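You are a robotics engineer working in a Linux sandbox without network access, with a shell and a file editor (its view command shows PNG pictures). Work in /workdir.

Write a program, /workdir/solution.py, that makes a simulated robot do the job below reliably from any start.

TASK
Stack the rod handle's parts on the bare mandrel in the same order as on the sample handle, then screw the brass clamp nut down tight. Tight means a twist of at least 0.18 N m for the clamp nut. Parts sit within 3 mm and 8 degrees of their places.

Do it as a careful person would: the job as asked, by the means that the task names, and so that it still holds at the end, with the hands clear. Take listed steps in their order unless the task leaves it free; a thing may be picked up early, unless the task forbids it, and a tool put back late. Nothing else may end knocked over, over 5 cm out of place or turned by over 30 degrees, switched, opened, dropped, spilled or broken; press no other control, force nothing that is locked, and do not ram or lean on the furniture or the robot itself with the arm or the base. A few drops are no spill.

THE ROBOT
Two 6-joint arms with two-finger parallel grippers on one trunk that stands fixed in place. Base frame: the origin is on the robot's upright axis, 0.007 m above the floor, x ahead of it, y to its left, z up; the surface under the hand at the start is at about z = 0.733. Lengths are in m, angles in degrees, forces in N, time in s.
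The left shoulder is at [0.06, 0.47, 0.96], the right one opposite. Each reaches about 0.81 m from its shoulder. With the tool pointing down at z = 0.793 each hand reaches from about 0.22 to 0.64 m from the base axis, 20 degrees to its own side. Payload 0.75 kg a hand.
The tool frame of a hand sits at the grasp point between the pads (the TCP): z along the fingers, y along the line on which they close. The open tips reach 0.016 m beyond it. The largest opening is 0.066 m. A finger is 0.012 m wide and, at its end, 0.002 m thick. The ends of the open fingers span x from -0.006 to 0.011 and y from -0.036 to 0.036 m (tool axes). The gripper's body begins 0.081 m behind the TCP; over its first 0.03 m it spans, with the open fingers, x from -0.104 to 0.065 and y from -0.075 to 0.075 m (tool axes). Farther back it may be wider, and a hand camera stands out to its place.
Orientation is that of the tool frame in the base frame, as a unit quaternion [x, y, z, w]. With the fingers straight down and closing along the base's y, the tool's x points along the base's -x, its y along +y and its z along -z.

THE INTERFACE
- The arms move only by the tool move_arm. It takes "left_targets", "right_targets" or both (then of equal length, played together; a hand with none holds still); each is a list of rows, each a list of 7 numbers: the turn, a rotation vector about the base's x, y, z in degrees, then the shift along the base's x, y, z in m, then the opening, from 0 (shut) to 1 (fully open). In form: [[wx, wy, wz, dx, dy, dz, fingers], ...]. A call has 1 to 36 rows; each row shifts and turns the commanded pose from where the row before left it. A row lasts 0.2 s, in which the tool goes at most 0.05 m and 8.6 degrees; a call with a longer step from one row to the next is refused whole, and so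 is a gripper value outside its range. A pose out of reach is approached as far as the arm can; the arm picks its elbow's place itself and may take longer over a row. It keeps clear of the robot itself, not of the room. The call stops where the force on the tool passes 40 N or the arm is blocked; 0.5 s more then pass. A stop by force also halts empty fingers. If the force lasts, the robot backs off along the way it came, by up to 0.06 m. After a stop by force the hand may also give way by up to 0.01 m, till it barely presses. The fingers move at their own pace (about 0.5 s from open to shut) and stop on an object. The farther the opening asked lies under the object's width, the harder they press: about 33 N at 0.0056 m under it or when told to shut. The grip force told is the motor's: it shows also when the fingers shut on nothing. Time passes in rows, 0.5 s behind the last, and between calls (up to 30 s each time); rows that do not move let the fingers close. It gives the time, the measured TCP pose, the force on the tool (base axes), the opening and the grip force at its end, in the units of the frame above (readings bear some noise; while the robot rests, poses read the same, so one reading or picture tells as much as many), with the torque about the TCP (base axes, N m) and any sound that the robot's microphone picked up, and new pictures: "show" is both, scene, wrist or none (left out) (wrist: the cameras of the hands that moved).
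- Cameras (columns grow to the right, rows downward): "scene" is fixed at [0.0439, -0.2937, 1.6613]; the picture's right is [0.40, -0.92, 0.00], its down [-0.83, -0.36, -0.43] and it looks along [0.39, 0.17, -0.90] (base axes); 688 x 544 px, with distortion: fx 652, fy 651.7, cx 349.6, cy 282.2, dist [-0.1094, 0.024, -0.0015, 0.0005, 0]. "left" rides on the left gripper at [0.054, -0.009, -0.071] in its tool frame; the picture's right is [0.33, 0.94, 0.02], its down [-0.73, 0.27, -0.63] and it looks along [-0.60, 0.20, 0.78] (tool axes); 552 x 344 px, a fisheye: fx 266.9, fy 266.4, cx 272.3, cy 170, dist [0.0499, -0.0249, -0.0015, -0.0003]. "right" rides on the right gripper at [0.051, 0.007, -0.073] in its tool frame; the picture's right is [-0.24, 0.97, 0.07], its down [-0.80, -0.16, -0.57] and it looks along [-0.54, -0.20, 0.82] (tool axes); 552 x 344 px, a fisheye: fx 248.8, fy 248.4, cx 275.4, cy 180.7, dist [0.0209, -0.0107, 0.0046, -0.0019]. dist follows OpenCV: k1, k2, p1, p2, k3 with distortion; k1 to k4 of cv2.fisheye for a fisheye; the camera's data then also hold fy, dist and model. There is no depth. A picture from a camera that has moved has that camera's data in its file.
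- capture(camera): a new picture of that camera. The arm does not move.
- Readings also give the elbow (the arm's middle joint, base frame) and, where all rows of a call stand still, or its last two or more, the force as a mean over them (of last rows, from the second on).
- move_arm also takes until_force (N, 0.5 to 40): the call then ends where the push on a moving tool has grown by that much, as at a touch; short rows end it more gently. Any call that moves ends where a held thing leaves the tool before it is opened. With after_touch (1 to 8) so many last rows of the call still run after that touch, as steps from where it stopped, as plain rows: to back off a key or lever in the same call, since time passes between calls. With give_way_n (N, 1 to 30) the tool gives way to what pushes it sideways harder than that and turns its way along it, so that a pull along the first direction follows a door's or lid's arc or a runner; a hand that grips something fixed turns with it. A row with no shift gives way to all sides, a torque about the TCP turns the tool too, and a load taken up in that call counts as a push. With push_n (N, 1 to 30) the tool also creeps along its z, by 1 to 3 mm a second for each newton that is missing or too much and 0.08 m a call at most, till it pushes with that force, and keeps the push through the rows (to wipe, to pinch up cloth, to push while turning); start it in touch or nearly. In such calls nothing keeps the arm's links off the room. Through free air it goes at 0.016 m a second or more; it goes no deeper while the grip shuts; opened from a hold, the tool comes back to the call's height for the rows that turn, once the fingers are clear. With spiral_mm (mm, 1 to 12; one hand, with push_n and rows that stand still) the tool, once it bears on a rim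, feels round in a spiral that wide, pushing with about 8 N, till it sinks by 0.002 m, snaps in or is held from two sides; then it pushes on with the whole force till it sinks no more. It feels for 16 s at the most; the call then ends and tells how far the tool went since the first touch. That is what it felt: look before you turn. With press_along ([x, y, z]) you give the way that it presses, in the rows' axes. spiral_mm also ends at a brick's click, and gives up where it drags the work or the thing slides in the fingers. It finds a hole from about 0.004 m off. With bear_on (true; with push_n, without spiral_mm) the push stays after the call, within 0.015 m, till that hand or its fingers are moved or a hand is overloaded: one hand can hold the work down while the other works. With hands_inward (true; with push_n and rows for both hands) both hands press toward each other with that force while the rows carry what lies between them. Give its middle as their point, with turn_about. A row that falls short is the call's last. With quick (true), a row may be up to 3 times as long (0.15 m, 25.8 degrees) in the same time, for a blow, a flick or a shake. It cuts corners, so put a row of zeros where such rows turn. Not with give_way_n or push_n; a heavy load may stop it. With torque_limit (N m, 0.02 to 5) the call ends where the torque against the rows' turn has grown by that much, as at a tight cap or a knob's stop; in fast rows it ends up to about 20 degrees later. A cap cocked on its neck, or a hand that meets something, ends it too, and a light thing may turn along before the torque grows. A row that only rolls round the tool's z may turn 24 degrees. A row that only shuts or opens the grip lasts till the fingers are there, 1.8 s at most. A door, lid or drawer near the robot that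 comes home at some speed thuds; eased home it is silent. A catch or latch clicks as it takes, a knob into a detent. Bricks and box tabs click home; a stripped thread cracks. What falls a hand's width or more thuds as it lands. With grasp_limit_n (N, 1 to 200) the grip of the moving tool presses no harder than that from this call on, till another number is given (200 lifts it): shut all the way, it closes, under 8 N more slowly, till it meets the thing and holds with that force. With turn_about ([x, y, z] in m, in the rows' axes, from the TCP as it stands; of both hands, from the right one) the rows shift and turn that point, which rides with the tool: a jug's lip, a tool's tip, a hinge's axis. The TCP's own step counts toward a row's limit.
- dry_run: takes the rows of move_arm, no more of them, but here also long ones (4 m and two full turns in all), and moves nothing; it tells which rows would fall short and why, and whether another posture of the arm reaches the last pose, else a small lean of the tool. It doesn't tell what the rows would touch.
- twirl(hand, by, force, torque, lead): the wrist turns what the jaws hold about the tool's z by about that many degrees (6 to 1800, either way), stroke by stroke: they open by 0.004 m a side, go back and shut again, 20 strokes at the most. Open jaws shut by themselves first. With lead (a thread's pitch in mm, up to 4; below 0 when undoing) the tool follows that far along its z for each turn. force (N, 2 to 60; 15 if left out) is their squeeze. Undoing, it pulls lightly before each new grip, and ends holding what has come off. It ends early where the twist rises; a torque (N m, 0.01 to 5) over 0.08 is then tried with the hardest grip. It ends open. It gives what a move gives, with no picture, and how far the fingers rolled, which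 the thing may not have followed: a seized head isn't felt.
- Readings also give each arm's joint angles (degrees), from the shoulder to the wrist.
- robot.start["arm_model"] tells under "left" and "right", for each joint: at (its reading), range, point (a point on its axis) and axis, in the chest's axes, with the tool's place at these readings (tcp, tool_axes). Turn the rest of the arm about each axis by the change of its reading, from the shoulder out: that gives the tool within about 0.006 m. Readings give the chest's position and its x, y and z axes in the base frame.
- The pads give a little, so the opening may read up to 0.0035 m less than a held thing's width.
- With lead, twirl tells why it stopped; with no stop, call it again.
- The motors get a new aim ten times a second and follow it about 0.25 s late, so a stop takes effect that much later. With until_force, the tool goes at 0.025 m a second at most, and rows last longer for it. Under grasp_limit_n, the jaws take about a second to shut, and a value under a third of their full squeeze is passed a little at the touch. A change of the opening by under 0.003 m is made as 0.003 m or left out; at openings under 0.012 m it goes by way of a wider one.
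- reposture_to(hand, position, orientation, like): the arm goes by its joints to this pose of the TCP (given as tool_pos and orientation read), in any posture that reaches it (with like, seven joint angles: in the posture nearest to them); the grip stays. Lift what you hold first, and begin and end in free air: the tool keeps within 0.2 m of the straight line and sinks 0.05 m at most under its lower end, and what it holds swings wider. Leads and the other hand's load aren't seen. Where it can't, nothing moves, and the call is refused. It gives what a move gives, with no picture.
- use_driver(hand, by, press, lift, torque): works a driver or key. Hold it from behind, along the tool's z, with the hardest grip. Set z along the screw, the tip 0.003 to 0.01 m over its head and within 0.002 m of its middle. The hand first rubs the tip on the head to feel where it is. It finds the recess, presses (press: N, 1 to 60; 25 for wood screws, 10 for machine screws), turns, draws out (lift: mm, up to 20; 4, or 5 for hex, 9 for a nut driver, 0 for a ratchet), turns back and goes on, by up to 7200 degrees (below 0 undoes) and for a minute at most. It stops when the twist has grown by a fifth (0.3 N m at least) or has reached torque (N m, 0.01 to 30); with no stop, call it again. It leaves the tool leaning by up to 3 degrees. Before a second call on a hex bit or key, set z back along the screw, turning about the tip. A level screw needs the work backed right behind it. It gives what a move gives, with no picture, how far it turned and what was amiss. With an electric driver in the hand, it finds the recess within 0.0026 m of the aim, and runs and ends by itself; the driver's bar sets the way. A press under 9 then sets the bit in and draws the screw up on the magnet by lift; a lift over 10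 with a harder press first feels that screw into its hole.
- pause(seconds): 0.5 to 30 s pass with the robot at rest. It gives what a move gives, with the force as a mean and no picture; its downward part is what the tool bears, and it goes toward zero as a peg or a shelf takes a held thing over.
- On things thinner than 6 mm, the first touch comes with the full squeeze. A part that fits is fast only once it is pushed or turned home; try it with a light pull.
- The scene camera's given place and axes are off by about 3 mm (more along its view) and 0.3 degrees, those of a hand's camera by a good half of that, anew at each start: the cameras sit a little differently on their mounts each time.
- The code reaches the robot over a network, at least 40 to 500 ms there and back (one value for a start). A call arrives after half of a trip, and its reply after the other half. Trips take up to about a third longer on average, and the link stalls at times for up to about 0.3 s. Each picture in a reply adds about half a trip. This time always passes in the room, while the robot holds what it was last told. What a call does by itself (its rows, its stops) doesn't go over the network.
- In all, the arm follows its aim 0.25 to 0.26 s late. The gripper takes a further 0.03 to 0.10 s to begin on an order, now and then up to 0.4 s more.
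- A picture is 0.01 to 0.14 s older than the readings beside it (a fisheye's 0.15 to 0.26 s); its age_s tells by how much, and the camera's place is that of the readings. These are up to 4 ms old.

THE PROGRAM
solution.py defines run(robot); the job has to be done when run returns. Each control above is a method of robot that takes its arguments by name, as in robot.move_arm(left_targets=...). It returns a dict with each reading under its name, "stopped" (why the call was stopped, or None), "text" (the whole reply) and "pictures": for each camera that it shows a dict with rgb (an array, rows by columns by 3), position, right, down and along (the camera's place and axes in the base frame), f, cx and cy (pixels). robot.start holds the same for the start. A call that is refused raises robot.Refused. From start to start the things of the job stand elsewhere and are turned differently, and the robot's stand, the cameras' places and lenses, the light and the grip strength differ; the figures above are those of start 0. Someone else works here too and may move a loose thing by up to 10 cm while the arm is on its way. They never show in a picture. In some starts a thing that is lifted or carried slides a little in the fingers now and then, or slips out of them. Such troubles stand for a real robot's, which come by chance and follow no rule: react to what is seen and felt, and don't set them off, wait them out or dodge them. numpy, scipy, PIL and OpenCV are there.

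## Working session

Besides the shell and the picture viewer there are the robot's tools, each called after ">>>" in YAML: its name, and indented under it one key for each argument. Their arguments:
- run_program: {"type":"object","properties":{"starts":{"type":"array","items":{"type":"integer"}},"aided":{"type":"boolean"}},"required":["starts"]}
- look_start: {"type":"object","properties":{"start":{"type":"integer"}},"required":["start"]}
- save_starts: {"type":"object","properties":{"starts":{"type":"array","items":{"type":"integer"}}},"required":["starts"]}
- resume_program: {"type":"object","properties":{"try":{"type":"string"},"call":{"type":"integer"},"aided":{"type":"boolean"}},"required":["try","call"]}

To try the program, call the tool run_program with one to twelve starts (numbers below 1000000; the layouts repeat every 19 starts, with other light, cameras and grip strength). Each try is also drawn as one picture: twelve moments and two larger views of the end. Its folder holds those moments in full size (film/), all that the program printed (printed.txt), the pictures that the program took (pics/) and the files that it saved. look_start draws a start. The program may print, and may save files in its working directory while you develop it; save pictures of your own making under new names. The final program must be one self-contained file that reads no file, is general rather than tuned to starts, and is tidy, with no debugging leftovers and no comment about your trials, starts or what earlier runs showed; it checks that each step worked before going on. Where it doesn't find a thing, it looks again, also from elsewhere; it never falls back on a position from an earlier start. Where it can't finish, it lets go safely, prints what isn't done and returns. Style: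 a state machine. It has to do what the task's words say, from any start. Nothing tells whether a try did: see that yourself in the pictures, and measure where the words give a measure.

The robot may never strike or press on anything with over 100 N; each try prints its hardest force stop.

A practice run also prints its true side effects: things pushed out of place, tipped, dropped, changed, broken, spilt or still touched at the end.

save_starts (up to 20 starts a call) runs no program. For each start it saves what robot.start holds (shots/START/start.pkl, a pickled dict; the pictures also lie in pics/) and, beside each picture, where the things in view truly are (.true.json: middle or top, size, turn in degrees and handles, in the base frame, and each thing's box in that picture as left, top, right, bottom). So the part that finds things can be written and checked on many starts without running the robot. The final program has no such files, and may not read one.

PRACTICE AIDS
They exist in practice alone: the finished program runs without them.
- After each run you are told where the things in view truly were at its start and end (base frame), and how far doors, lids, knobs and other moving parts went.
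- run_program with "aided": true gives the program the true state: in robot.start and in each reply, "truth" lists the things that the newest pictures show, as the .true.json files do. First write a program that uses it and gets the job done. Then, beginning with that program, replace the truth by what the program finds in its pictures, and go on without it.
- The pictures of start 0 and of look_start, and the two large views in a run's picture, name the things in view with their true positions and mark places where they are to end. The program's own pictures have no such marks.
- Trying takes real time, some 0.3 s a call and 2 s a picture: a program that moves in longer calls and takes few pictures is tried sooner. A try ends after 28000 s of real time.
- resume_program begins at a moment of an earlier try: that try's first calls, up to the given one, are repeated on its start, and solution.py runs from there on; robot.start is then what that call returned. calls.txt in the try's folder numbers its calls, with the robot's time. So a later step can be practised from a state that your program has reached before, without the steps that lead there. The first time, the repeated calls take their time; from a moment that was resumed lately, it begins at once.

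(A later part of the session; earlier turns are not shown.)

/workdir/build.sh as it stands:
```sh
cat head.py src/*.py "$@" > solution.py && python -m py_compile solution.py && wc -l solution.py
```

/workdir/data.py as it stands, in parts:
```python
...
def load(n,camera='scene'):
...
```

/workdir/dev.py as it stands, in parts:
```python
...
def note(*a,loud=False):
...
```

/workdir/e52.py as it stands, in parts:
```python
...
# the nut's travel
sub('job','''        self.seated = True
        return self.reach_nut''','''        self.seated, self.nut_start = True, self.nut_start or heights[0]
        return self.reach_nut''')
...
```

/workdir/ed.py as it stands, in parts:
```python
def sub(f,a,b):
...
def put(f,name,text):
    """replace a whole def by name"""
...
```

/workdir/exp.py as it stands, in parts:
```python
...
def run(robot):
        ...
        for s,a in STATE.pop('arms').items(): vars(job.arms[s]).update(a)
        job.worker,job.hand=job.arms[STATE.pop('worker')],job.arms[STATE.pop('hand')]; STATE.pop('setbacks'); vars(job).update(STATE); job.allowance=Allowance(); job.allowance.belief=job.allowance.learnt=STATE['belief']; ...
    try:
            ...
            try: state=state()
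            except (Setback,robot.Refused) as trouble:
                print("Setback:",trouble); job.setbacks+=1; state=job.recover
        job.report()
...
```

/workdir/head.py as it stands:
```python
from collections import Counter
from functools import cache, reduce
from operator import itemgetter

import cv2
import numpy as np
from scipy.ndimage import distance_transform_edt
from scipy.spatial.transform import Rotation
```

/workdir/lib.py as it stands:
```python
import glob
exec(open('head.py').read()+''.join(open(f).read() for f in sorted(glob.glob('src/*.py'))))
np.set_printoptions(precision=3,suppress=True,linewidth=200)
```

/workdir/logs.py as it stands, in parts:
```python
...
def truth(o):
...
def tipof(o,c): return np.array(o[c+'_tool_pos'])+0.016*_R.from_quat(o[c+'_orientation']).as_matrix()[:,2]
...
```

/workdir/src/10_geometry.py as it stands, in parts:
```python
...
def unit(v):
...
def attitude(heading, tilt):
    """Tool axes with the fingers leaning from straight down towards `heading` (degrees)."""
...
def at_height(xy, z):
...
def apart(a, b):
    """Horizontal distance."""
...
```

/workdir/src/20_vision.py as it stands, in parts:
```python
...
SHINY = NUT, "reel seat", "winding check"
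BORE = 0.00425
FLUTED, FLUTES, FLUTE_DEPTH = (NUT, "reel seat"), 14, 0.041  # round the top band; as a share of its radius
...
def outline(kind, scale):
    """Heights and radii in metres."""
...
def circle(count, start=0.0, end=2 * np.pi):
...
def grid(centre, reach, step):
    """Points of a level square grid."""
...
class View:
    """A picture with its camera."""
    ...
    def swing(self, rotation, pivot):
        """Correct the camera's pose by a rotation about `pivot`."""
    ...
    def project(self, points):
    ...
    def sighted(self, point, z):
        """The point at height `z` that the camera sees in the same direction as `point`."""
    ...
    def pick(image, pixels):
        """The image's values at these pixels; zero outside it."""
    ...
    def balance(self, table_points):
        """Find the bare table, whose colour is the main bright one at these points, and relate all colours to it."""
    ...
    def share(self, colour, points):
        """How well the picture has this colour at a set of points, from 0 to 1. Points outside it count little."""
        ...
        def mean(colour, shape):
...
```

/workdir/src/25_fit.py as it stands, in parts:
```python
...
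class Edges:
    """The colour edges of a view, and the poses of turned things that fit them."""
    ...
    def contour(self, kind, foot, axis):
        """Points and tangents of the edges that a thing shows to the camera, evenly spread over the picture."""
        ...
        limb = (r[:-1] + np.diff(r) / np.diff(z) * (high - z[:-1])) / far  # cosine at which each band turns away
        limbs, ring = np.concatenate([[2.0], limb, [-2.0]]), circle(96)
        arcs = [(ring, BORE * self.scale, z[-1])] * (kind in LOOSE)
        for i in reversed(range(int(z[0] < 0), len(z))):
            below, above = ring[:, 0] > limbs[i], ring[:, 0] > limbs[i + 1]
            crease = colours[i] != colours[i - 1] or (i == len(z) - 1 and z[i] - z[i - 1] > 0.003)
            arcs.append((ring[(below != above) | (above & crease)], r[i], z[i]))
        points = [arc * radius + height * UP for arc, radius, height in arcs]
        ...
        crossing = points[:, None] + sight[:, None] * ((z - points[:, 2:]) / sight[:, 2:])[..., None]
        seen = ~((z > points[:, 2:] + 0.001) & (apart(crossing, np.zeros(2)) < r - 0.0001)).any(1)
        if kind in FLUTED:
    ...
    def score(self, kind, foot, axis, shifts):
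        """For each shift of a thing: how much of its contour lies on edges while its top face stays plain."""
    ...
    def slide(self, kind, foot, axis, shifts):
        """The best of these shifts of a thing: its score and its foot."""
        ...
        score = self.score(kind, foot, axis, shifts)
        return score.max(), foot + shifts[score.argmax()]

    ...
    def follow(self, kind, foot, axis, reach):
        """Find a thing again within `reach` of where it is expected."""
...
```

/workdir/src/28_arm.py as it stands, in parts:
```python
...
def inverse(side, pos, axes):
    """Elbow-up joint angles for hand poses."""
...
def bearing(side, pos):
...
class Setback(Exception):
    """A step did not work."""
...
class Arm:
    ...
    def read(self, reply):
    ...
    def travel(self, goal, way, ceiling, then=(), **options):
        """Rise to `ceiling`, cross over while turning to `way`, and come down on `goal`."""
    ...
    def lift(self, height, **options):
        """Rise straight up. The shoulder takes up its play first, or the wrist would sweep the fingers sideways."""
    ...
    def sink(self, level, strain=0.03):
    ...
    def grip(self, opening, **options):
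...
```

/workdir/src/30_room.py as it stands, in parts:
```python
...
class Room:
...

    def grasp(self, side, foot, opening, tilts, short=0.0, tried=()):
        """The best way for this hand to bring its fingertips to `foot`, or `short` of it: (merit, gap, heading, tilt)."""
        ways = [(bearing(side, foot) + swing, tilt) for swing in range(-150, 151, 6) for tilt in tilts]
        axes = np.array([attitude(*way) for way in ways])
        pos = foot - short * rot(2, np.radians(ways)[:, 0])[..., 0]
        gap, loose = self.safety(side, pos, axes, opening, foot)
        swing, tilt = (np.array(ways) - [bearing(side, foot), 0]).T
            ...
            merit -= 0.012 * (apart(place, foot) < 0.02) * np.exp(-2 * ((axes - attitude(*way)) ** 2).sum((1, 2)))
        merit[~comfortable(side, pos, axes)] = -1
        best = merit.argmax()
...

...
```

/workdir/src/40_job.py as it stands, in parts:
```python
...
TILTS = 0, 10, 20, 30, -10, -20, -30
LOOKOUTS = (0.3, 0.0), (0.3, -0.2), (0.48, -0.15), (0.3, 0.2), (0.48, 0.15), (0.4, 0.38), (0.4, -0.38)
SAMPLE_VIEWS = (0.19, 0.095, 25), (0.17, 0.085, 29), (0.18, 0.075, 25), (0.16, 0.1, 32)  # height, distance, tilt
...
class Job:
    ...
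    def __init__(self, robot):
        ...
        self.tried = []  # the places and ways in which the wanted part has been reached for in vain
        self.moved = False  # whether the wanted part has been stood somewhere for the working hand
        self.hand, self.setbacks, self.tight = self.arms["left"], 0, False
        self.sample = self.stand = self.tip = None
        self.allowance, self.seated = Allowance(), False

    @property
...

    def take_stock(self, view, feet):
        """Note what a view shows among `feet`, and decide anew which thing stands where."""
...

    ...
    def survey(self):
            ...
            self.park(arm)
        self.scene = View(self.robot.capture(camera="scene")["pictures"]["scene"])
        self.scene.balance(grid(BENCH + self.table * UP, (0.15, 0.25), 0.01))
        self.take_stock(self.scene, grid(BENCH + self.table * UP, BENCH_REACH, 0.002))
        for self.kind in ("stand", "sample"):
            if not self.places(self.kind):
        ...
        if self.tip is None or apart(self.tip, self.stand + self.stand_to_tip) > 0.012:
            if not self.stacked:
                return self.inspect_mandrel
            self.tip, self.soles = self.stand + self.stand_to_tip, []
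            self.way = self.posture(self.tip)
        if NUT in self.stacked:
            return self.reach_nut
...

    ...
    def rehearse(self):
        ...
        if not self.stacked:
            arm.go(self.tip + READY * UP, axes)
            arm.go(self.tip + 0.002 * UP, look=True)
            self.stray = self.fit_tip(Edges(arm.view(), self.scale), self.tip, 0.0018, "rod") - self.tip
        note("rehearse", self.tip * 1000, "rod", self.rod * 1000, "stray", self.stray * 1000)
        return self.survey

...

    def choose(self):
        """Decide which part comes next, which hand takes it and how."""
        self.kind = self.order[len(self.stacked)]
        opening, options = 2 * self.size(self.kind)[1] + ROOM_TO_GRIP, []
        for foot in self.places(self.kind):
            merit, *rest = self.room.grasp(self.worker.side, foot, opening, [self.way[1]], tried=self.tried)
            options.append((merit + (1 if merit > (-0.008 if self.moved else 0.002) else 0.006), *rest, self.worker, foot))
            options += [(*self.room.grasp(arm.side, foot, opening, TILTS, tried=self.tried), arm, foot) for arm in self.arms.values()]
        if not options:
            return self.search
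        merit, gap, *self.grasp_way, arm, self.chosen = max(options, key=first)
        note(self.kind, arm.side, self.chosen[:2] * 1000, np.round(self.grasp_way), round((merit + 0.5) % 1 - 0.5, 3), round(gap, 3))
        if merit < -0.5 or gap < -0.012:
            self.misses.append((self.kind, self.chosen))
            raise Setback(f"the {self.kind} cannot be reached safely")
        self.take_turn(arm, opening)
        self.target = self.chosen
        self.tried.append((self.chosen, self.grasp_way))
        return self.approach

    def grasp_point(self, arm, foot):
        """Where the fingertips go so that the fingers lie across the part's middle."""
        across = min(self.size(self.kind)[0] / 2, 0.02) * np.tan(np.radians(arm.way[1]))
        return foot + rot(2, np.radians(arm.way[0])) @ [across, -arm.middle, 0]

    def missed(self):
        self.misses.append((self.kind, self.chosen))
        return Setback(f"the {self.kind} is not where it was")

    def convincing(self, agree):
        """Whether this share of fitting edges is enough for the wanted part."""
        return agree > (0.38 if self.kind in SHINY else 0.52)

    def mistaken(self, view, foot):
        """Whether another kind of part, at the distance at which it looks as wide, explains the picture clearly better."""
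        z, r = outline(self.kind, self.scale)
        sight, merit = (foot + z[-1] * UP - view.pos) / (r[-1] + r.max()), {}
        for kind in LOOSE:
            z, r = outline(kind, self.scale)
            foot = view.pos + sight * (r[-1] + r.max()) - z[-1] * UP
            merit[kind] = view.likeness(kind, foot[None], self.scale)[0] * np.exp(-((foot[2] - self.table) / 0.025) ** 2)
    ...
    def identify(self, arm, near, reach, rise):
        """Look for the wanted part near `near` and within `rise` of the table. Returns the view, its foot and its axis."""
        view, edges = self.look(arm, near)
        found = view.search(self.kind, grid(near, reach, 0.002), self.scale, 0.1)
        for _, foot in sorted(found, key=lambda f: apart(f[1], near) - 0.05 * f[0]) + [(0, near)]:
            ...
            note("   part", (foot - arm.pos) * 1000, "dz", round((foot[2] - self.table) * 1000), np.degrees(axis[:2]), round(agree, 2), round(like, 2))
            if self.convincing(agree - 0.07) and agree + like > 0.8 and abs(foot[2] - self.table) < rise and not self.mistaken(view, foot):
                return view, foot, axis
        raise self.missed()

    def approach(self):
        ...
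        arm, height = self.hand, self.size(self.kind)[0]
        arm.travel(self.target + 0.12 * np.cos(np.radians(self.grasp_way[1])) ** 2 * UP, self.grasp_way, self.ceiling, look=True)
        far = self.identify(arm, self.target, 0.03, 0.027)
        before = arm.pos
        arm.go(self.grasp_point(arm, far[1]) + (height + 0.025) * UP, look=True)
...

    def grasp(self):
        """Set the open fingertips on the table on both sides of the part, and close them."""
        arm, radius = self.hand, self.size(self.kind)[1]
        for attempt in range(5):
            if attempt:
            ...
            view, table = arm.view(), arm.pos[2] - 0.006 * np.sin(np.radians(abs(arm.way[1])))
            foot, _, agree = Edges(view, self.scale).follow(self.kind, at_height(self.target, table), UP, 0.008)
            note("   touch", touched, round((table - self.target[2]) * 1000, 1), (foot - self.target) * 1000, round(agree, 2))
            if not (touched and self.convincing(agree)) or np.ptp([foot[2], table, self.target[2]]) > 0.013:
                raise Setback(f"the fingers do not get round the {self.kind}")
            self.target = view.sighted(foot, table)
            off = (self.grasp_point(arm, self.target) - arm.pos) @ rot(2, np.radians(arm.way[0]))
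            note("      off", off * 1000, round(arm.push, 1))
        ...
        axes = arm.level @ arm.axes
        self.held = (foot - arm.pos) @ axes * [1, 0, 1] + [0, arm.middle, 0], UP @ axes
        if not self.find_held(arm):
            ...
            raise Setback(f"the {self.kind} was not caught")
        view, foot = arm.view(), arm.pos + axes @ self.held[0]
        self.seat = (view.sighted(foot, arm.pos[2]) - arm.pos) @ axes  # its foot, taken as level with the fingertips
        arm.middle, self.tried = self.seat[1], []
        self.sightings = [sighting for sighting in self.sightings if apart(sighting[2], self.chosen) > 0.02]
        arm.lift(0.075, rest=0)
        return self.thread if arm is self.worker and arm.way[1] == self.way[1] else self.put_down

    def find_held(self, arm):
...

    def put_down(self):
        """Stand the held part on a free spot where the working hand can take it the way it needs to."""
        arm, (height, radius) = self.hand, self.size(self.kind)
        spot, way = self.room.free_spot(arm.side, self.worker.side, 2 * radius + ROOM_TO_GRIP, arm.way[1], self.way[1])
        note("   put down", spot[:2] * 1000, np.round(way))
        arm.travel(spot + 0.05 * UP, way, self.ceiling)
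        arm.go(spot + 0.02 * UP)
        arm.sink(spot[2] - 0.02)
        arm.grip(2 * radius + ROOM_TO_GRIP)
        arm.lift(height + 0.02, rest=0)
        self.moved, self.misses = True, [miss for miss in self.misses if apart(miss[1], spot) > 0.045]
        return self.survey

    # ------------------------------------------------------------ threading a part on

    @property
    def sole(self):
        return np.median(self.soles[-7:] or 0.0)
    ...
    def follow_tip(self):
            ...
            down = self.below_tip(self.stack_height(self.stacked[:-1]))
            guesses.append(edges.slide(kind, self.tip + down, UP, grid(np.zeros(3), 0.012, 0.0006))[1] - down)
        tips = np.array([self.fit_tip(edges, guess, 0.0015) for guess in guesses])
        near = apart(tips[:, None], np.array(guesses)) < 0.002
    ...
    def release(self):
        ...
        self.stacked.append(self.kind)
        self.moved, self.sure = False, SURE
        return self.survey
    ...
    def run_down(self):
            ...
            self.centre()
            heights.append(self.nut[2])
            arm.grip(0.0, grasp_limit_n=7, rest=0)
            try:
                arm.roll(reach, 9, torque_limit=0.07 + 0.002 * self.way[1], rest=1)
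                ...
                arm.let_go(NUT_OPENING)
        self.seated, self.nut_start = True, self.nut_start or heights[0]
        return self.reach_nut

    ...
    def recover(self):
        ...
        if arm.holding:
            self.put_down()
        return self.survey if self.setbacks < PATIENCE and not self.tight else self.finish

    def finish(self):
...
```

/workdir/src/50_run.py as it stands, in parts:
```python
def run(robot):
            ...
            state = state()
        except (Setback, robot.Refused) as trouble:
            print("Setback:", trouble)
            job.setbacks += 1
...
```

```bash
cd /workdir && cat > e53.py <<'EOF'
from ed import *
sub('job','''        self.seated, self.nut_start = True, self.nut_start or heights[0]
''','''        self.seated = True
''')
sub('job','''            heights.append(self.nut[2])
''','''            heights.append(self.nut[2])
            self.nut_start = max(self.nut_start, self.nut[2])
''')
sub('job','''        self.allowance, self.seated = Allowance(), False
''','''        self.allowance, self.seated, self.nut_start = Allowance(), False, 0.0
''')
sub('job','''        if not self.stacked:
            arm.go(self.tip + READY * UP, axes)
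            arm.go(self.tip + 0.002 * UP, look=True)
            self.stray = self.fit_tip(Edges(arm.view(), self.scale), self.tip, 0.0018, "rod") - self.tip
''','''        arm.go(self.tip + READY * UP, axes)
        arm.go(self.tip + 0.002 * UP, look=True)
        self.stray = self.fit_tip(Edges(arm.view(), self.scale), self.tip, 0.0018, "rod") - self.tip
''')
sub('job','''            guesses.append(edges.slide(kind, self.tip + down, UP, grid(np.zeros(3), 0.012, 0.0006))[1] - down)
''','''            score, top = edges.slide(kind, self.tip + down, UP, grid(np.zeros(3), 0.012, 0.0006))
            guesses += [top - down] * (score > 0.25)
''')
sub('job','''            if self.convincing(agree - 0.07) and agree + like > 0.8 and abs(foot[2] - self.table) < rise and not self.mistaken(view, foot):
''','''            there = apart(view.sighted(foot, near[2]), near) < reach + 0.01 and abs(foot[2] - self.table) < rise
            if there and self.convincing(agree - 0.07) and agree + like > 0.8 and not self.mistaken(view, foot):
''')
sub('job','self.identify(arm, self.target, 0.03, 0.027)','self.identify(arm, self.target, 0.034, 0.027)')
sub('fit','return score.max(), foot','return float(score.max()), foot')
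sub('50_run','''        except (Setback, robot.Refused) as trouble:
''','''        except Exception as trouble:  # a failed step, a refused call or a picture that makes no sense
''')
EOF
python e53.py; cat > ft3.py <<'EOF'
import sys,re,lib
from lib import *; from logs import *
np.set_printoptions(precision=1,suppress=True,linewidth=250)
notes=[]
Job.follow_tip.__globals__['note']=lambda *a,**k:notes.append(a)
for run in sys.argv[1:]:
    L=log(run); S=pickle.load(open(f'runs/{run}/snaps.pkl','rb')); N=open(f'runs/{run}/notes.txt').read(); last=None; E=[]; bad=[]; job=None
    for m in re.finditer(r'(\d+)    tip \[',N):
        i=int(m[1]); k=max(k for k in S if k[0]<i); s=S[k]; side=s['worker']; o=L[i][2]
        if job is None or not np.allclose(job.rod,s['rod']) or job.tip is None:
            job=Job.__new__(Job); vars(job).update(s); ref=None
        job.stacked=s['stacked']
        view=View(o['pictures'][side]).swing(s['plumb'],tipof(o,side)); view.balance(grid(at_height(job.tip,job.table),0.08,0.004)); job.look=lambda *a:(view,Edges(view,job.scale))
        c=np.array([t for t in truth(o) if t['name']=='mandrel stand'][0]['centre'])
        if ref is None: ref=job.tip-c
        try: job.follow_tip()
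        except Setback: bad.append(f'{i} LOST'); continue
        e=(job.tip-c-ref)[:2]*1000; E.append(e)
        if np.hypot(*(e-np.median(E[-12:],0)))>1.8 or notes[-1][-1]<0.5: bad.append(f'{i} {e} {notes[-1][2]} {notes[-1][-1]}')
    print(run,len(E),np.std(E,0),*bad[:6],sep=' | ')
EOF
export OMP_NUM_THREADS=1; (python ft3.py 035_start27 035_start23 035_start17 036_start14 036_start20 > v/o1.txt & python ft3.py 036_start21 036_start24 036_start26 036_start29 036_start33 035_start13 > v/o2.txt; wait); cat v/o1.txt v/o2.txt | tr -s ' '; python - <<'EOF'
import json,glob
n=0;bad=[]
for f in glob.glob('shots/*/pics/*scene*.true.json'):
    t=json.load(open(f)); t=t['things'] if isinstance(t,dict) else t; n+=1
    bad+=[(f,x['name'],x['tilt']) for x in t if x.get('tilt',0)>5 and x['name'] in('butt ring','trim ring','burl ring','long cork grip','short cork grip','rod reel seat','winding check','clamp nut')]
print(n,bad)
EOF
```

```text
035_start27 | 26 | [0.4 0.5] | 141 [0.3 0.8] [-0.1 -0.7] 0.44 | 343 [-0.2 -0.1] [ 0.4 0. -3.6 3. ] 0.2
035_start23 | 35 | [0.7 0.8] | 363 [-1.9 2.4] [-0.1 -0.5 -3.6 4.2] 0.54 | 380 [-1.4 2.3] [ 0.8 -1. 1.2 -1.8] 0.7
035_start17 | 57 | [0.9 0.6]
036_start14 | 49 | [0.4 1.1] | 854 [-0.3 0.6] [-0.5 0.5 0. 0.6] 0.72 | 870 [-0.7 0.7] [-0. -0.1 0.6 0. ] 0.74
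036_start20 | 41 | [0.7 0.3]
036_start21 | 35 | [0.2 0.3]
036_start24 | 17 | [0.2 0.2]
036_start26 | 25 | [0.2 0.2]
036_start29 | 25 | [0.6 0.5]
036_start33 | 18 | [0.2 0.2]
035_start13 | 13 | [0.4 0.2]
39 []
```

```bash
cd /workdir && cat > q1.py <<'EOF'
from lib import *
side='left'
for t1,t2 in((50,-30),(50,0)):
  print(t1,t2)
  for d in (0.3,0.35,0.4,0.45,0.5,0.55,0.6,0.65,0.7):
    p=SHOULDER[side]+[d*0.6,-d*0.8,0]; p[2]=0.745; sw=np.arange(0,181,10)
    a,b=(comfortable(side,p,np.array([attitude(bearing(side,p)+s,t) for s in sw])) for t in (t1,t2))
    print(d,''.join('B' if x and y else 'p' if x else 'n' if y else '.' for x,y in zip(a,b)), np.degrees(inverse(side,p,attitude(bearing(side,p)+90,t1))).round())
EOF
python q1.py
```

```text
50 -30
0.3 nnnnnnnnnBBBB...... [ -82.   38.  120.   49.   63. -158.]
0.35 nnnnnnnBBBBBBB..... [ -78.   41.  110.   49.   66. -152.]
0.4 nnnnnnnBBBBBBBB.... [ -76.   46.   98.   49.   70. -145.]
0.45 nnnnnnBBBBBBBnn.... [ -73.   51.   85.   49.   74. -137.]
0.5 .....nBBBBBnnnnn... [ -71.   59.   68.   48.   79. -129.]
0.55 ......ppBnnnnnnnn.. [ -70.   69.   45.   47.   86. -119.]
0.6 .....pp....nnnnnnn. [ -69.   86.   11.   48.   97. -105.]
0.65 ....pp........nnnn. [ -67.   85.   11.   48.   97. -104.]
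0.7 ..p................ [ -66.   85.   11.   49.   96. -103.]
50 0
0.3 nnnnnnnnnBBBBnnn... [ -82.   38.  120.   49.   63. -158.]
0.35 nnnnnnnBBBBBBBnn... [ -78.   41.  110.   49.   66. -152.]
0.4 nnnnnnnBBBBBBBBn... [ -76.   46.   98.   49.   70. -145.]
0.45 nnnnnnBBBBBBBnnn... [ -73.   51.   85.   49.   74. -137.]
0.5 nnnnnnBBBBBnnnnn... [ -71.   59.   68.   48.   79. -129.]
0.55 nnnnnnBBBnnnnnnn... [ -70.   69.   45.   47.   86. -119.]
0.6 .....pp............ [ -69.   86.   11.   48.   97. -105.]
0.65 ....pp............. [ -67.   85.   11.   48.   97. -104.]
0.7 ..p................ [ -66.   85.   11.   49.   96. -103.]
```

```bash
cd /workdir && cat > e54.py <<'EOF'
from ed import *
sub('fit','''        limbs, ring = np.concatenate([[2.0], limb, [-2.0]]), circle(96)
        arcs = [(ring, BORE * self.scale, z[-1])] * (kind in LOOSE)
''','''        limbs, ring = np.r_[2 * np.sign(high - z[0]), limb, 2 * np.sign(z[-1] - high)], circle(96)
        arcs = [(ring, BORE * self.scale, z[-1] * (high > 0))] * (kind in LOOSE and not 0 < high < z[-1])
        if kind == NUT and high < 0:
            arcs.append((ring, NUT_HUB * self.scale, 0.0))
''')
sub('fit','''~((z > points[:, 2:] + 0.001) & (apart''','''~(((z - points[:, 2:]) * np.sign(sight[:, 2:]) > 0.001) & (apart''')
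sub('vision','BORE = 0.00425','BORE, NUT_HUB = 0.00425, 0.0067  # radii')
sub('room','''short=0.0, tried=()):
        """The best way for this hand to bring its fingertips to `foot`, or `short` of it: (merit, gap, heading, tilt)."""''','''short=0.0, tried=(), along=UP):
        """The best way for this hand to bring its fingertips to `foot`, or `short` of it: (merit, gap, heading, tilt).

        Unless `along` is upright, the hand has to head that way.
        """''')
sub('room','''        pos = foot - short * rot(2, np.radians(ways)[:, 0])[..., 0]
''','''        ahead = rot(2, np.radians(ways)[:, 0])[..., 0]
        pos = foot - short * ahead
''')
sub('room','''merit[~comfortable(side, pos, axes)] = -1''','''merit[~comfortable(side, pos, axes) | (ahead @ along < 0.997 * np.hypot(*along[:2]))] = -1''')
sub('job','''LOOKOUTS =''','''RIGHTING = (1, (-32, -20, 0, 20)), (-1, (46, 34, 20, 0))  # tilts for heading towards a fallen part's top, or its foot
LOOKOUTS =''')
sub('job','''        self.moved = False  #''','''        self.upset, self.axis = False, UP  # whether the wanted part may have fallen over, and how it has been seen to lie
        self.moved = False  #''')
sub('job','''        self.scene = View(self.robot.capture(camera="scene")["pictures"]["scene"])
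        self.scene.balance(grid(BENCH + self.table * UP, (0.15, 0.25), 0.01))
        self.take_stock(self.scene, grid(BENCH + self.table * UP, BENCH_REACH, 0.002))
''','''        view, feet = View(self.robot.capture(camera="scene")["pictures"]["scene"]), grid(BENCH + self.table * UP, BENCH_REACH, 0.002)
        view.balance(grid(BENCH + self.table * UP, (0.15, 0.25), 0.01))
        if self.upset:
            self.spot_fallen(view, feet)
        self.scene, self.axis = view, UP
        self.take_stock(view, feet)
''')
sub('job','''    def take_stock(self''','''    def spot_fallen(self, view, feet):
        """Take what newly hides the table for the wanted part, however it lies."""
        hidden = view.pick(np.float32(self.scene.bare > view.bare), view.project(feet + 0.012 * UP))
        hidden = cv2.GaussianBlur(hidden * (1 - view.share("table", feet[..., None, :] + 0.012 * UP)), (0, 0), 6)
        note("   fallen", feet.reshape(-1, 3)[hidden.argmax()] * 1000, round(hidden.max(), 2))
        if hidden.max() > 0.15:
            self.sightings.append((0.7, self.kind, feet.reshape(-1, 3)[hidden.argmax()]))

    def take_stock(self''')
put('job','choose','''
    def choose(self):
        """Decide which part comes next, which hand takes it and how."""
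        self.kind = self.order[len(self.stacked)]
        opening, options = 2 * self.size(self.kind)[1] + ROOM_TO_GRIP, []
        for foot in self.places(self.kind):
            merit, *rest = self.room.grasp(self.worker.side, foot, opening, [self.way[1]], tried=self.tried)
            options.append((merit + (1 if merit > (-0.008 if self.moved else 0.002) else 0.006), *rest, self.worker, foot))
            options += [(*self.room.grasp(arm.side, foot, opening, TILTS, tried=self.tried), arm, foot) for arm in self.arms.values()]
        if self.axis is not UP:
            options = [(*self.room.grasp(arm.side, self.chosen, opening, tilts, tried=self.tried, along=end * sign * self.axis), arm, self.chosen)
                       for arm in self.arms.values() for sign, tilts in RIGHTING for end in ((1,) if self.kind in SHINY else (1, -1))]
        if not options:
            return self.search
        merit, gap, *self.grasp_way, arm, self.chosen = max(options, key=first)
        note(self.kind, arm.side, self.chosen[:2] * 1000, np.round(self.grasp_way), round((merit + 0.5) % 1 - 0.5, 3), round(gap, 3))
        if merit < -0.5 or gap < -0.012:
            self.misses.append((self.kind, self.chosen))
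            raise Setback(f"the {self.kind} cannot be reached safely")
        self.take_turn(arm, opening)
        return self.examine if self.upset else self.approach

    def to_foot(self, axis):
        """The way from the table under the wanted part to its foot, when it rests with this axis."""
        height, radius = self.size(self.kind)
        return (height / 2 if abs(axis[2]) > 0.7 else radius) * UP - height / 2 * axis

    def find_fallen(self, arm, near, reach, axes):
        """Look for the wanted part resting with one of these axes. Returns the view, its place on the table and its axis."""
        view, edges = self.look(arm, near)
        shifts, fits = grid(np.zeros(3), reach, 0.001), []
        poses = [(*edges.slide(self.kind, near + self.to_foot(axis), axis, shifts), axis) for axis in axes]
        for _, foot, axis in sorted(poses, key=lambda pose: pose[0] + (abs(pose[2][2]) == 1))[-8:]:
            foot, lean, agree = edges.follow(self.kind, foot, axis, 0.003)
            score = edges.score(self.kind, foot, lean, np.zeros((1, 3)))[0]
            fits.append((agree + score + 0.1 * (axis is UP), agree, foot - self.to_foot(lean), axis))
        _, agree, place, axis = max(fits, key=first)
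        note("   lies", (place - arm.pos) * 1000, round((place[2] - self.table) * 1000), axis, round(agree, 2), np.round([fit[0] for fit in fits], 2).tolist())
        if not self.convincing(agree) or abs(place[2] - self.table) > 0.03:
            raise self.missed()
        return view, place, axis

    def go_over_part(self):
        self.hand.travel(self.chosen + max(0.12 * np.cos(np.radians(self.grasp_way[1])) ** 2, 0.08) * UP, self.grasp_way, self.ceiling, look=True)

    def examine(self):
        """See whether a part that may have fallen over stands, lies on its side or is upside down."""
        z, r = outline(self.kind, self.scale)
        axes = [UP, *unit(circle(24) + (r[-1] - r[0]) / z[-1] * UP)] + [-UP] * (self.kind in SHINY)
        self.go_over_part()
        place = self.find_fallen(self.hand, self.chosen, 0.035, axes)[1]
        self.hand.go(place + (z[-1] + 0.04) * UP, look=True)
        self.upset, self.axis = False, self.find_fallen(self.hand, place, 0.016, axes)[2]
        return self.choose
''')
put('job','grasp_point','''
    def grasp_point(self, arm, place):
        """Where the fingertips go so that the fingers lie across the part's middle."""
        middle = self.to_foot(self.axis) + self.size(self.kind)[0] / 2 * self.axis
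        return place + rot(2, np.radians(arm.way[0])) @ [min(middle[2], 0.02) * np.tan(np.radians(arm.way[1])), -arm.middle, 0]
''')
sub('job','''Returns the view, its foot and its axis."""
        view, edges = self.look(arm, near)
        found''','''Returns the view, its place and the seeming vertical."""
        if self.axis is not UP:
            return *self.find_fallen(arm, near, reach, [self.axis])[:2], UP
        view, edges = self.look(arm, near)
        found''')
sub('job','''        arm.travel(self.target + 0.12 * np.cos(np.radians(self.grasp_way[1])) ** 2 * UP, self.grasp_way, self.ceiling, look=True)
        far = self.identify(arm, self.target, 0.034, 0.027)
''','''        self.tried.append((self.chosen, self.grasp_way))
        self.upset = self.axis is not UP
        self.go_over_part()
        far = self.identify(arm, self.chosen, 0.034, 0.027)
''')
sub('job','''        arm, radius = self.hand, self.size(self.kind)[1]
        for attempt''','''        arm, radius, to_foot = self.hand, self.size(self.kind)[1], self.to_foot(self.axis)
        self.upset = True
        for attempt''')
sub('job','''follow(self.kind, at_height(self.target, table), UP, 0.008)''','''follow(self.kind, at_height(self.target, table) + to_foot, self.axis, 0.008)''')
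sub('job','''(foot - self.target) * 1000, round(agree, 2))
            if not (touched and self.convincing(agree)) or np.ptp([foot[2], table''','''(foot - to_foot - self.target) * 1000, round(agree, 2))
            if not (touched and self.convincing(agree)) or np.ptp([foot[2] - to_foot[2], table''')
sub('job','''            self.target = view.sighted(foot, table)
''','''            self.target = view.sighted(foot, table + to_foot[2]) - to_foot
''')
sub('job','''[0, arm.middle, 0], UP @ axes''','''[0, arm.middle, 0], self.axis @ axes''')
sub('job','''        view, foot = arm.view(), arm.pos + axes @ self.held[0]
        self.seat = (view.sighted(foot, arm.pos[2]) - arm.pos) @ axes  # its foot, taken as level with the fingertips
        arm.middle, self.tried = self.seat[1], []
        self.sightings = [sighting for sighting in self.sightings if apart(sighting[2], self.chosen) > 0.02]
        arm.lift(0.075, rest=0)
        return self.thread if arm is self.worker and arm.way[1] == self.way[1] else self.put_down
''','''        if self.axis is UP:
            foot = arm.view().sighted(arm.pos + axes @ self.held[0], arm.pos[2])
            self.seat = (foot - arm.pos) @ axes  # its foot, taken as level with the fingertips
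            arm.middle = self.seat[1]
        self.tried, self.sightings = [], [sighting for sighting in self.sightings if apart(sighting[2], self.chosen) > 0.02]
        arm.lift(0.075, rest=0)
        return self.thread if self.axis is UP and arm is self.worker and arm.way[1] == self.way[1] else self.put_down
''')
put('job','put_down','''
    def put_down(self):
        """Stand the held part, as upright as the hand can get it, on a free spot where it can be taken the way it needs to be."""
        arm, (height, radius) = self.hand, self.size(self.kind)
        tilt = np.degrees(np.arctan2(*-self.held[1][::2]))
        taker, taker_tilt = (self.worker, self.way[1]) if abs(tilt) < 100 else (arm, -32)
        spot, way = self.room.free_spot(arm.side, taker.side, 2 * radius + ROOM_TO_GRIP, np.clip(tilt, -32, 52), taker_tilt)
        note("   put down", spot[:2] * 1000, np.round(way), round(tilt))
        arm.travel(spot + 0.06 * UP, way, self.ceiling)
        arm.go(spot + (0.02 if self.axis is UP else 0.045) * UP)
        arm.sink(spot[2] - 0.02)
        arm.grip(2 * radius + ROOM_TO_GRIP)
        arm.lift(height + 0.02, rest=0)
        self.moved, self.upset = True, self.axis is not UP
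        self.misses = [miss for miss in self.misses if apart(miss[1], spot) > 0.045]
        return self.survey
''')
sub('job','self.moved, self.sure = False, SURE','self.moved, self.upset, self.sure = False, False, SURE')
sub('job','''            self.put_down()
''','''            self.put_down()
            self.upset = True
''')
EOF
python e54.py; cat > x_sab.py <<'EOF'
# practice only: topple each part once
START_SETBACKS=-20; MAX_CALLS=2600
_grasp=Job.grasp; _done=set()
def grasp(self):
    nxt=_grasp(self); n=len(self.stacked)
    if n in _done or self.kind not in SABOTAGE: return nxt
    _done.add(n); arm=self.hand
    spot,way=self.room.free_spot(arm.side,arm.side,0.045,52,0); way=[way[0],SABOTAGE[self.kind]]
    arm.travel(spot+0.085*UP,way,self.ceiling); arm.grip(0.045)
    raise Setback('sabotage')
Job.grasp=grasp
SABOTAGE={'butt ring':80,'long cork':75,'red ring':80,'reel seat':75,'short cork':80,'winding check':88,'clamp nut':88}
EOF
sh build.sh dev.py x_sab.py exp.py; cat > q2.py <<'EOF'
import sys,re,lib,time
from lib import *; from logs import *
np.set_printoptions(precision=1,suppress=True,linewidth=250)
Job.follow_tip.__globals__['note']=lambda *a,**k:print(*a)
run='036_start19'; L=log(run); S=pickle.load(open(f'runs/{run}/snaps.pkl','rb'))
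for k,s in S.items():
    if k[1]=='approach' and 250<k[0]<900:
        job=Job.__new__(Job); vars(job).update(s); side=s['hand']; near=s['chosen']; print(k,s['kind'])
        for i,reach in ((k[0]+1,0.035),(k[0]+2,0.016)):
            o=L[i][2]; arm=Arm.__new__(Arm); vars(arm).update(s['arms'][side])
            if side not in o.get('pictures',{}): break
            arm.read(o); z,r=outline(job.kind,job.scale); t=time.time()
            try: near=job.find_fallen(arm,near,reach,[UP, *unit(circle(24) + (r[-1] - r[0]) / z[-1] * UP)] + [-UP] * (job.kind in SHINY))[1]
            except Setback as e: print(e)
print(time.time()-t)
EOF
export OMP_NUM_THREADS=1; python q2.py | tr -s ' '
```

```text
1648 solution.py
(268, 'approach') long cork
 lies [ 1.7 0.6 -130.1] -2 [0. 0. 1.] 0.96 [0.57, 0.49, 0.54, 0.64, 0.65, 0.66, 0.69, 1.79]
 lies [ 2.2 4.9 -68.6] -4 [0. 0. 1.] 0.93 [0.55, 0.54, 0.54, 0.6, 0.57, 0.64, 0.59, 1.75]
(302, 'approach') burl ring
 lies [ 8.7 0.2 -128.7] -4 [0. 0. 1.] 1.0 [0.69, 0.9, 0.89, 0.81, 0.88, 0.85, 0.92, 1.86]
 lies [ -0.6 -1.1 -35.7] -4 [0. 0. 1.] 1.0 [1.16, 1.08, 0.73, 1.01, 0.98, 0.79, 0.75, 1.88]
(356, 'approach') red ring
 lies [ -1.6 1.8 -141.3] -14 [0. 0. 1.] 0.94 [0.75, 0.83, 0.78, 0.85, 0.9, 0.89, 0.89, 1.88]
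 lies [ 7. -1.3 -26.4] -9 [0. 0. 1.] 0.96 [0.88, 1.14, 1.32, 1.08, 1.13, 1.07, 1.34, 1.9]
(422, 'approach') reel seat
 lies [ 5.2 1.4 -132. ] -7 [0. 0. 1.] 0.75 [0.44, 0.54, 0.44, 0.46, 0.46, 0.49, 1.48, 1.1]
 lies [ 0.2 -5.5 -78.7] -7 [0. 0. 1.] 0.8 [0.48, 0.51, 0.57, 0.53, 0.55, 0.57, 1.55, 1.06]
(467, 'approach') blue ring
 lies [ 5. -1.3 -129.9] -5 [0. 0. 1.] 1.0 [0.81, 0.9, 0.65, 0.8, 0.83, 0.9, 0.89, 1.96]
 lies [ -0.4 0.7 -29.7] -1 [0. 0. 1.] 0.91 [0.97, 1.01, 1.16, 1.08, 1.21, 1.27, 1.34, 1.86]
(512, 'approach') short cork
 lies [ 6.3 -2.9 -116.8] 4 [0. 0. 1.] 0.95 [1.02, 1.03, 1.05, 0.97, 0.97, 1.07, 1.07, 1.77]
 lies [ -0.4 1.3 -53.5] 2 [0. 0. 1.] 0.96 [0.96, 0.99, 0.83, 1.0, 0.79, 0.94, 0.85, 1.78]
(564, 'approach') burl ring
 lies [ 3.6 13.4 -128.1] -12 [0. 0. 1.] 0.98 [0.62, 0.74, 0.74, 0.82, 0.74, 0.73, 0.73, 1.71]
 lies [ 1.1 -1.2 -38. ] -13 [0. 0. 1.] 0.94 [0.93, 0.88, 0.76, 1.03, 1.04, 1.02, 1.02, 1.66]
(602, 'approach') burl ring
 lies [ -1.6 0.2 -126.5] -2 [0. 0. 1.] 1.0 [0.67, 0.87, 0.63, 0.76, 0.77, 0.84, 0.85, 1.76]
 lies [ 4.2 1.9 -39.7] -5 [0. 0. 1.] 1.0 [0.88, 1.08, 0.87, 1.01, 0.93, 0.97, 0.83, 1.79]
(649, 'approach') winding check
 lies [ 0.5 -3.2 -119. ] -7 [0. 0. 1.] 0.77 [0.98, 1.44, 0.92, 1.07, 0.94, 0.92, 1.04, 1.48]
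 lies [ 1.5 1.5 -40.5] -5 [0. 0. 1.] 0.72 [1.0, 0.91, 0.95, 1.05, 0.85, 1.03, 0.89, 1.38]
(710, 'approach') clamp nut
 lies [ 4.2 -1.1 -132.8] -7 [0. 0. 1.] 0.82 [0.72, 0.61, 0.63, 0.76, 0.73, 0.72, 1.1, 1.65]
 lies [ 1. 0.4 -35.3] -6 [0. 0. 1.] 0.98 [0.6, 0.64, 0.57, 0.73, 0.67, 0.67, 0.96, 1.86]
(729, 'approach') clamp nut
 lies [ 4.1 -2. -137.2] -11 [0. 0. 1.] 0.71 [0.52, 0.68, 0.9, 0.85, 0.94, 0.87, 1.48, 1.28]
 lies [ -0.9 0.5 -34.6] -5 [-0. -0. -1.] 0.75 [0.73, 0.61, 0.68, 0.95, 0.64, 0.76, 1.26, 1.32]
(851, 'approach') clamp nut
 lies [ 0.3 -2.9 -138.6] -9 [0. 0. 1.] 0.78 [0.68, 0.66, 0.92, 0.94, 0.64, 0.83, 1.38, 1.52]
 lies [ 4. 2.1 -32. ] -3 [-0. -0. -1.] 0.75 [0.64, 0.59, 0.6, 0.61, 0.66, 0.52, 1.32, 1.37]
0.9412810802459717
```

```bash
cd /workdir && cat > q3.py <<'EOF'
from lib import *; from logs import *
G=Job.follow_tip.__globals__
run='036_start19'; L=log(run); S=pickle.load(open(f'runs/{run}/snaps.pkl','rb')); s=S[729,'approach']; ims=[]
for i in (731,739):
    arm=Arm.__new__(Arm); vars(arm).update(s['arms']['right']); arm.read(L[i][2]); v=arm.view(); e=Edges(v,s['scale'])
    for hub in (0.0062,0.0067,0.007,0.0073,0.0076,0.008):
        G['NUT_HUB']=hub
        f,a,ag=e.follow(NUT,arm.pos+[0,0,-0.021 if i==731 else 0.014],-UP,0.008); print(i,hub,round(ag,2),e.score(NUT,f,a,np.zeros((1,3))).round(2))
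    G['NUT_HUB']=0.007; f,a,ag=e.follow(NUT,f,-UP,0.002)
    p=v.project(e.contour(NUT,f,a)[0]); c=p.mean(0).astype(int); im=cv2.resize(v.rgb[c[1]-45:c[1]+45,c[0]-45:c[0]+45].astype(np.uint8),None,fx=5,fy=5,interpolation=cv2.INTER_CUBIC)
    for q in (p-c+45.5)*5: cv2.circle(im,tuple(q.astype(int).tolist()),1,(255,0,0),-1)
    ims.append(im)
cv2.imwrite('v/a.png',np.hstack(ims)[...,::-1])
EOF
python q3.py
```

```text
731 0.0062 0.7 [0.55]
731 0.0067 0.76 [0.57]
731 0.007 0.82 [0.58]
731 0.0073 0.82 [0.57]
731 0.0076 0.78 [0.57]
731 0.008 0.77 [0.53]
739 0.0062 0.65 [0.59]
739 0.0067 0.71 [0.64]
739 0.007 0.75 [0.67]
739 0.0073 0.74 [0.66]
739 0.0076 0.75 [0.65]
739 0.008 0.76 [0.67]
```

View /workdir/v/a.png

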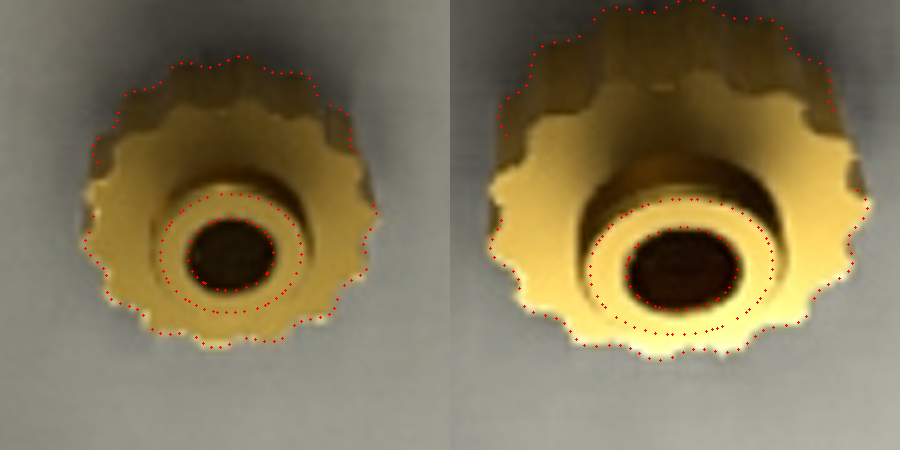

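```bash
cd /workdir && cat > e55.py <<'EOF'
from ed import *
sub('fit','''            arcs.append((ring, NUT_HUB * self.scale, 0.0))
''','''            arcs += [(ring[ring[:, 0] > 0], NUT_HUB * self.scale, height) for height in (0.001, z[0])]
''')
sub('fit','''            arcs.append((ring[(below != above) | (above & crease)], r[i], z[i]))''','''            crease = crease or (i == 0 and high < 0 and z[1] - z[0] > 0.003)
            arcs.append((ring[(below != above) | (above & crease)], r[i], z[i]))''')
sub('vision','0.00425, 0.0067','0.00425, 0.008')
sub('job','0.1 * (axis is UP)','0.05 * (axis is UP)')
EOF
python e55.py; sed -i 's/250<k\[0\]<900/640<k[0]<1250/' q2.py; python q2.py | tr -s ' '; sh build.sh dev.py x_sab.py exp.py
```

```text
(649, 'approach') winding check
 lies [ 0.5 -3.2 -119. ] -7 [0. 0. 1.] 0.77 [1.35, 0.71, 1.33, 1.01, 1.01, 1.28, 1.04, 1.43]
 lies [ 1.5 1.5 -40.5] -5 [0. 0. 1.] 0.72 [0.69, 1.0, 0.91, 0.85, 1.06, 1.06, 0.97, 1.33]
(710, 'approach') clamp nut
 lies [ 4.2 -1.1 -132.8] -7 [0. 0. 1.] 0.82 [0.81, 0.67, 0.48, 0.24, 0.63, 0.76, 1.26, 1.6]
 lies [ 1. 0.4 -35.3] -6 [0. 0. 1.] 0.98 [0.62, 0.7, 0.69, 0.42, 0.77, 0.57, 1.05, 1.81]
(729, 'approach') clamp nut
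 lies [ 4.1 -2. -137.2] -11 [0. 0. 1.] 0.71 [0.55, 0.48, 0.76, 0.59, 0.6, 0.65, 1.43, 1.39]
 lies [ -0.8 0.6 -34.5] -5 [-0. -0. -1.] 0.86 [0.66, 0.63, 0.84, 0.93, 0.68, 0.95, 1.21, 1.45]
(851, 'approach') clamp nut
 lies [ 0.3 -2.9 -138.6] -9 [0. 0. 1.] 0.78 [0.59, 0.63, 0.62, 0.71, 0.66, 0.92, 1.19, 1.47]
 lies [ 4. 2.3 -32.3] -3 [-0. -0. -1.] 0.79 [0.65, 0.52, 0.5, 0.71, 0.59, 0.52, 1.27, 1.37]
(915, 'approach') clamp nut
 lies [ 2.6 0.9 -137.5] -8 [0. 0. 1.] 0.76 [0.68, 0.7, 0.58, 0.68, 0.69, 0.49, 1.39, 1.48]
 lies [ 2.2 0.2 -35.8] -4 [-0. -0. -1.] 0.87 [0.59, 0.53, 0.56, 0.56, 0.61, 0.48, 1.21, 1.47]
(1064, 'approach') clamp nut
 lies [ 1.9 -3. -140.9] -10 [0. 0. 1.] 0.76 [0.67, 0.7, 0.72, 0.55, 0.61, 0.8, 1.44, 1.51]
 lies [ 2.6 3.4 -35.2] -5 [-0. -0. -1.] 0.82 [0.6, 0.56, 0.77, 0.59, 0.58, 0.65, 1.09, 1.41]
(1239, 'approach') clamp nut
 lies [ 2.2 -8.1 -144.6] -14 [-0. -0. -1.] 0.79 [0.6, 0.82, 0.59, 0.73, 0.71, 0.69, 1.46, 1.46]
 lies [ 4.4 1.2 -35. ] -7 [-0. -0. -1.] 0.88 [0.81, 0.54, 0.34, 0.75, 0.64, 0.91, 1.41, 1.54]
0.9404561519622803
1649 solution.py
```

```bash
cd /workdir && python - <<'EOF'
s=open('exp.py').read()
s=s.replace("state=getattr(job,FIRST)","state=getattr(job,FIRST); job.axis=UP if job.axis[2]==1 else job.axis")
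s=s.replace("except (Setback,robot.Refused) as trouble:\n","except Exception as trouble:\n                if not isinstance(trouble,Setback): import traceback; builtins.print('EXC',traceback.format_exc()[:420])\n")
open('exp.py','w').write(s)
EOF
sh build.sh dev.py x_sab.py exp.py
```

```text
1650 solution.py
```

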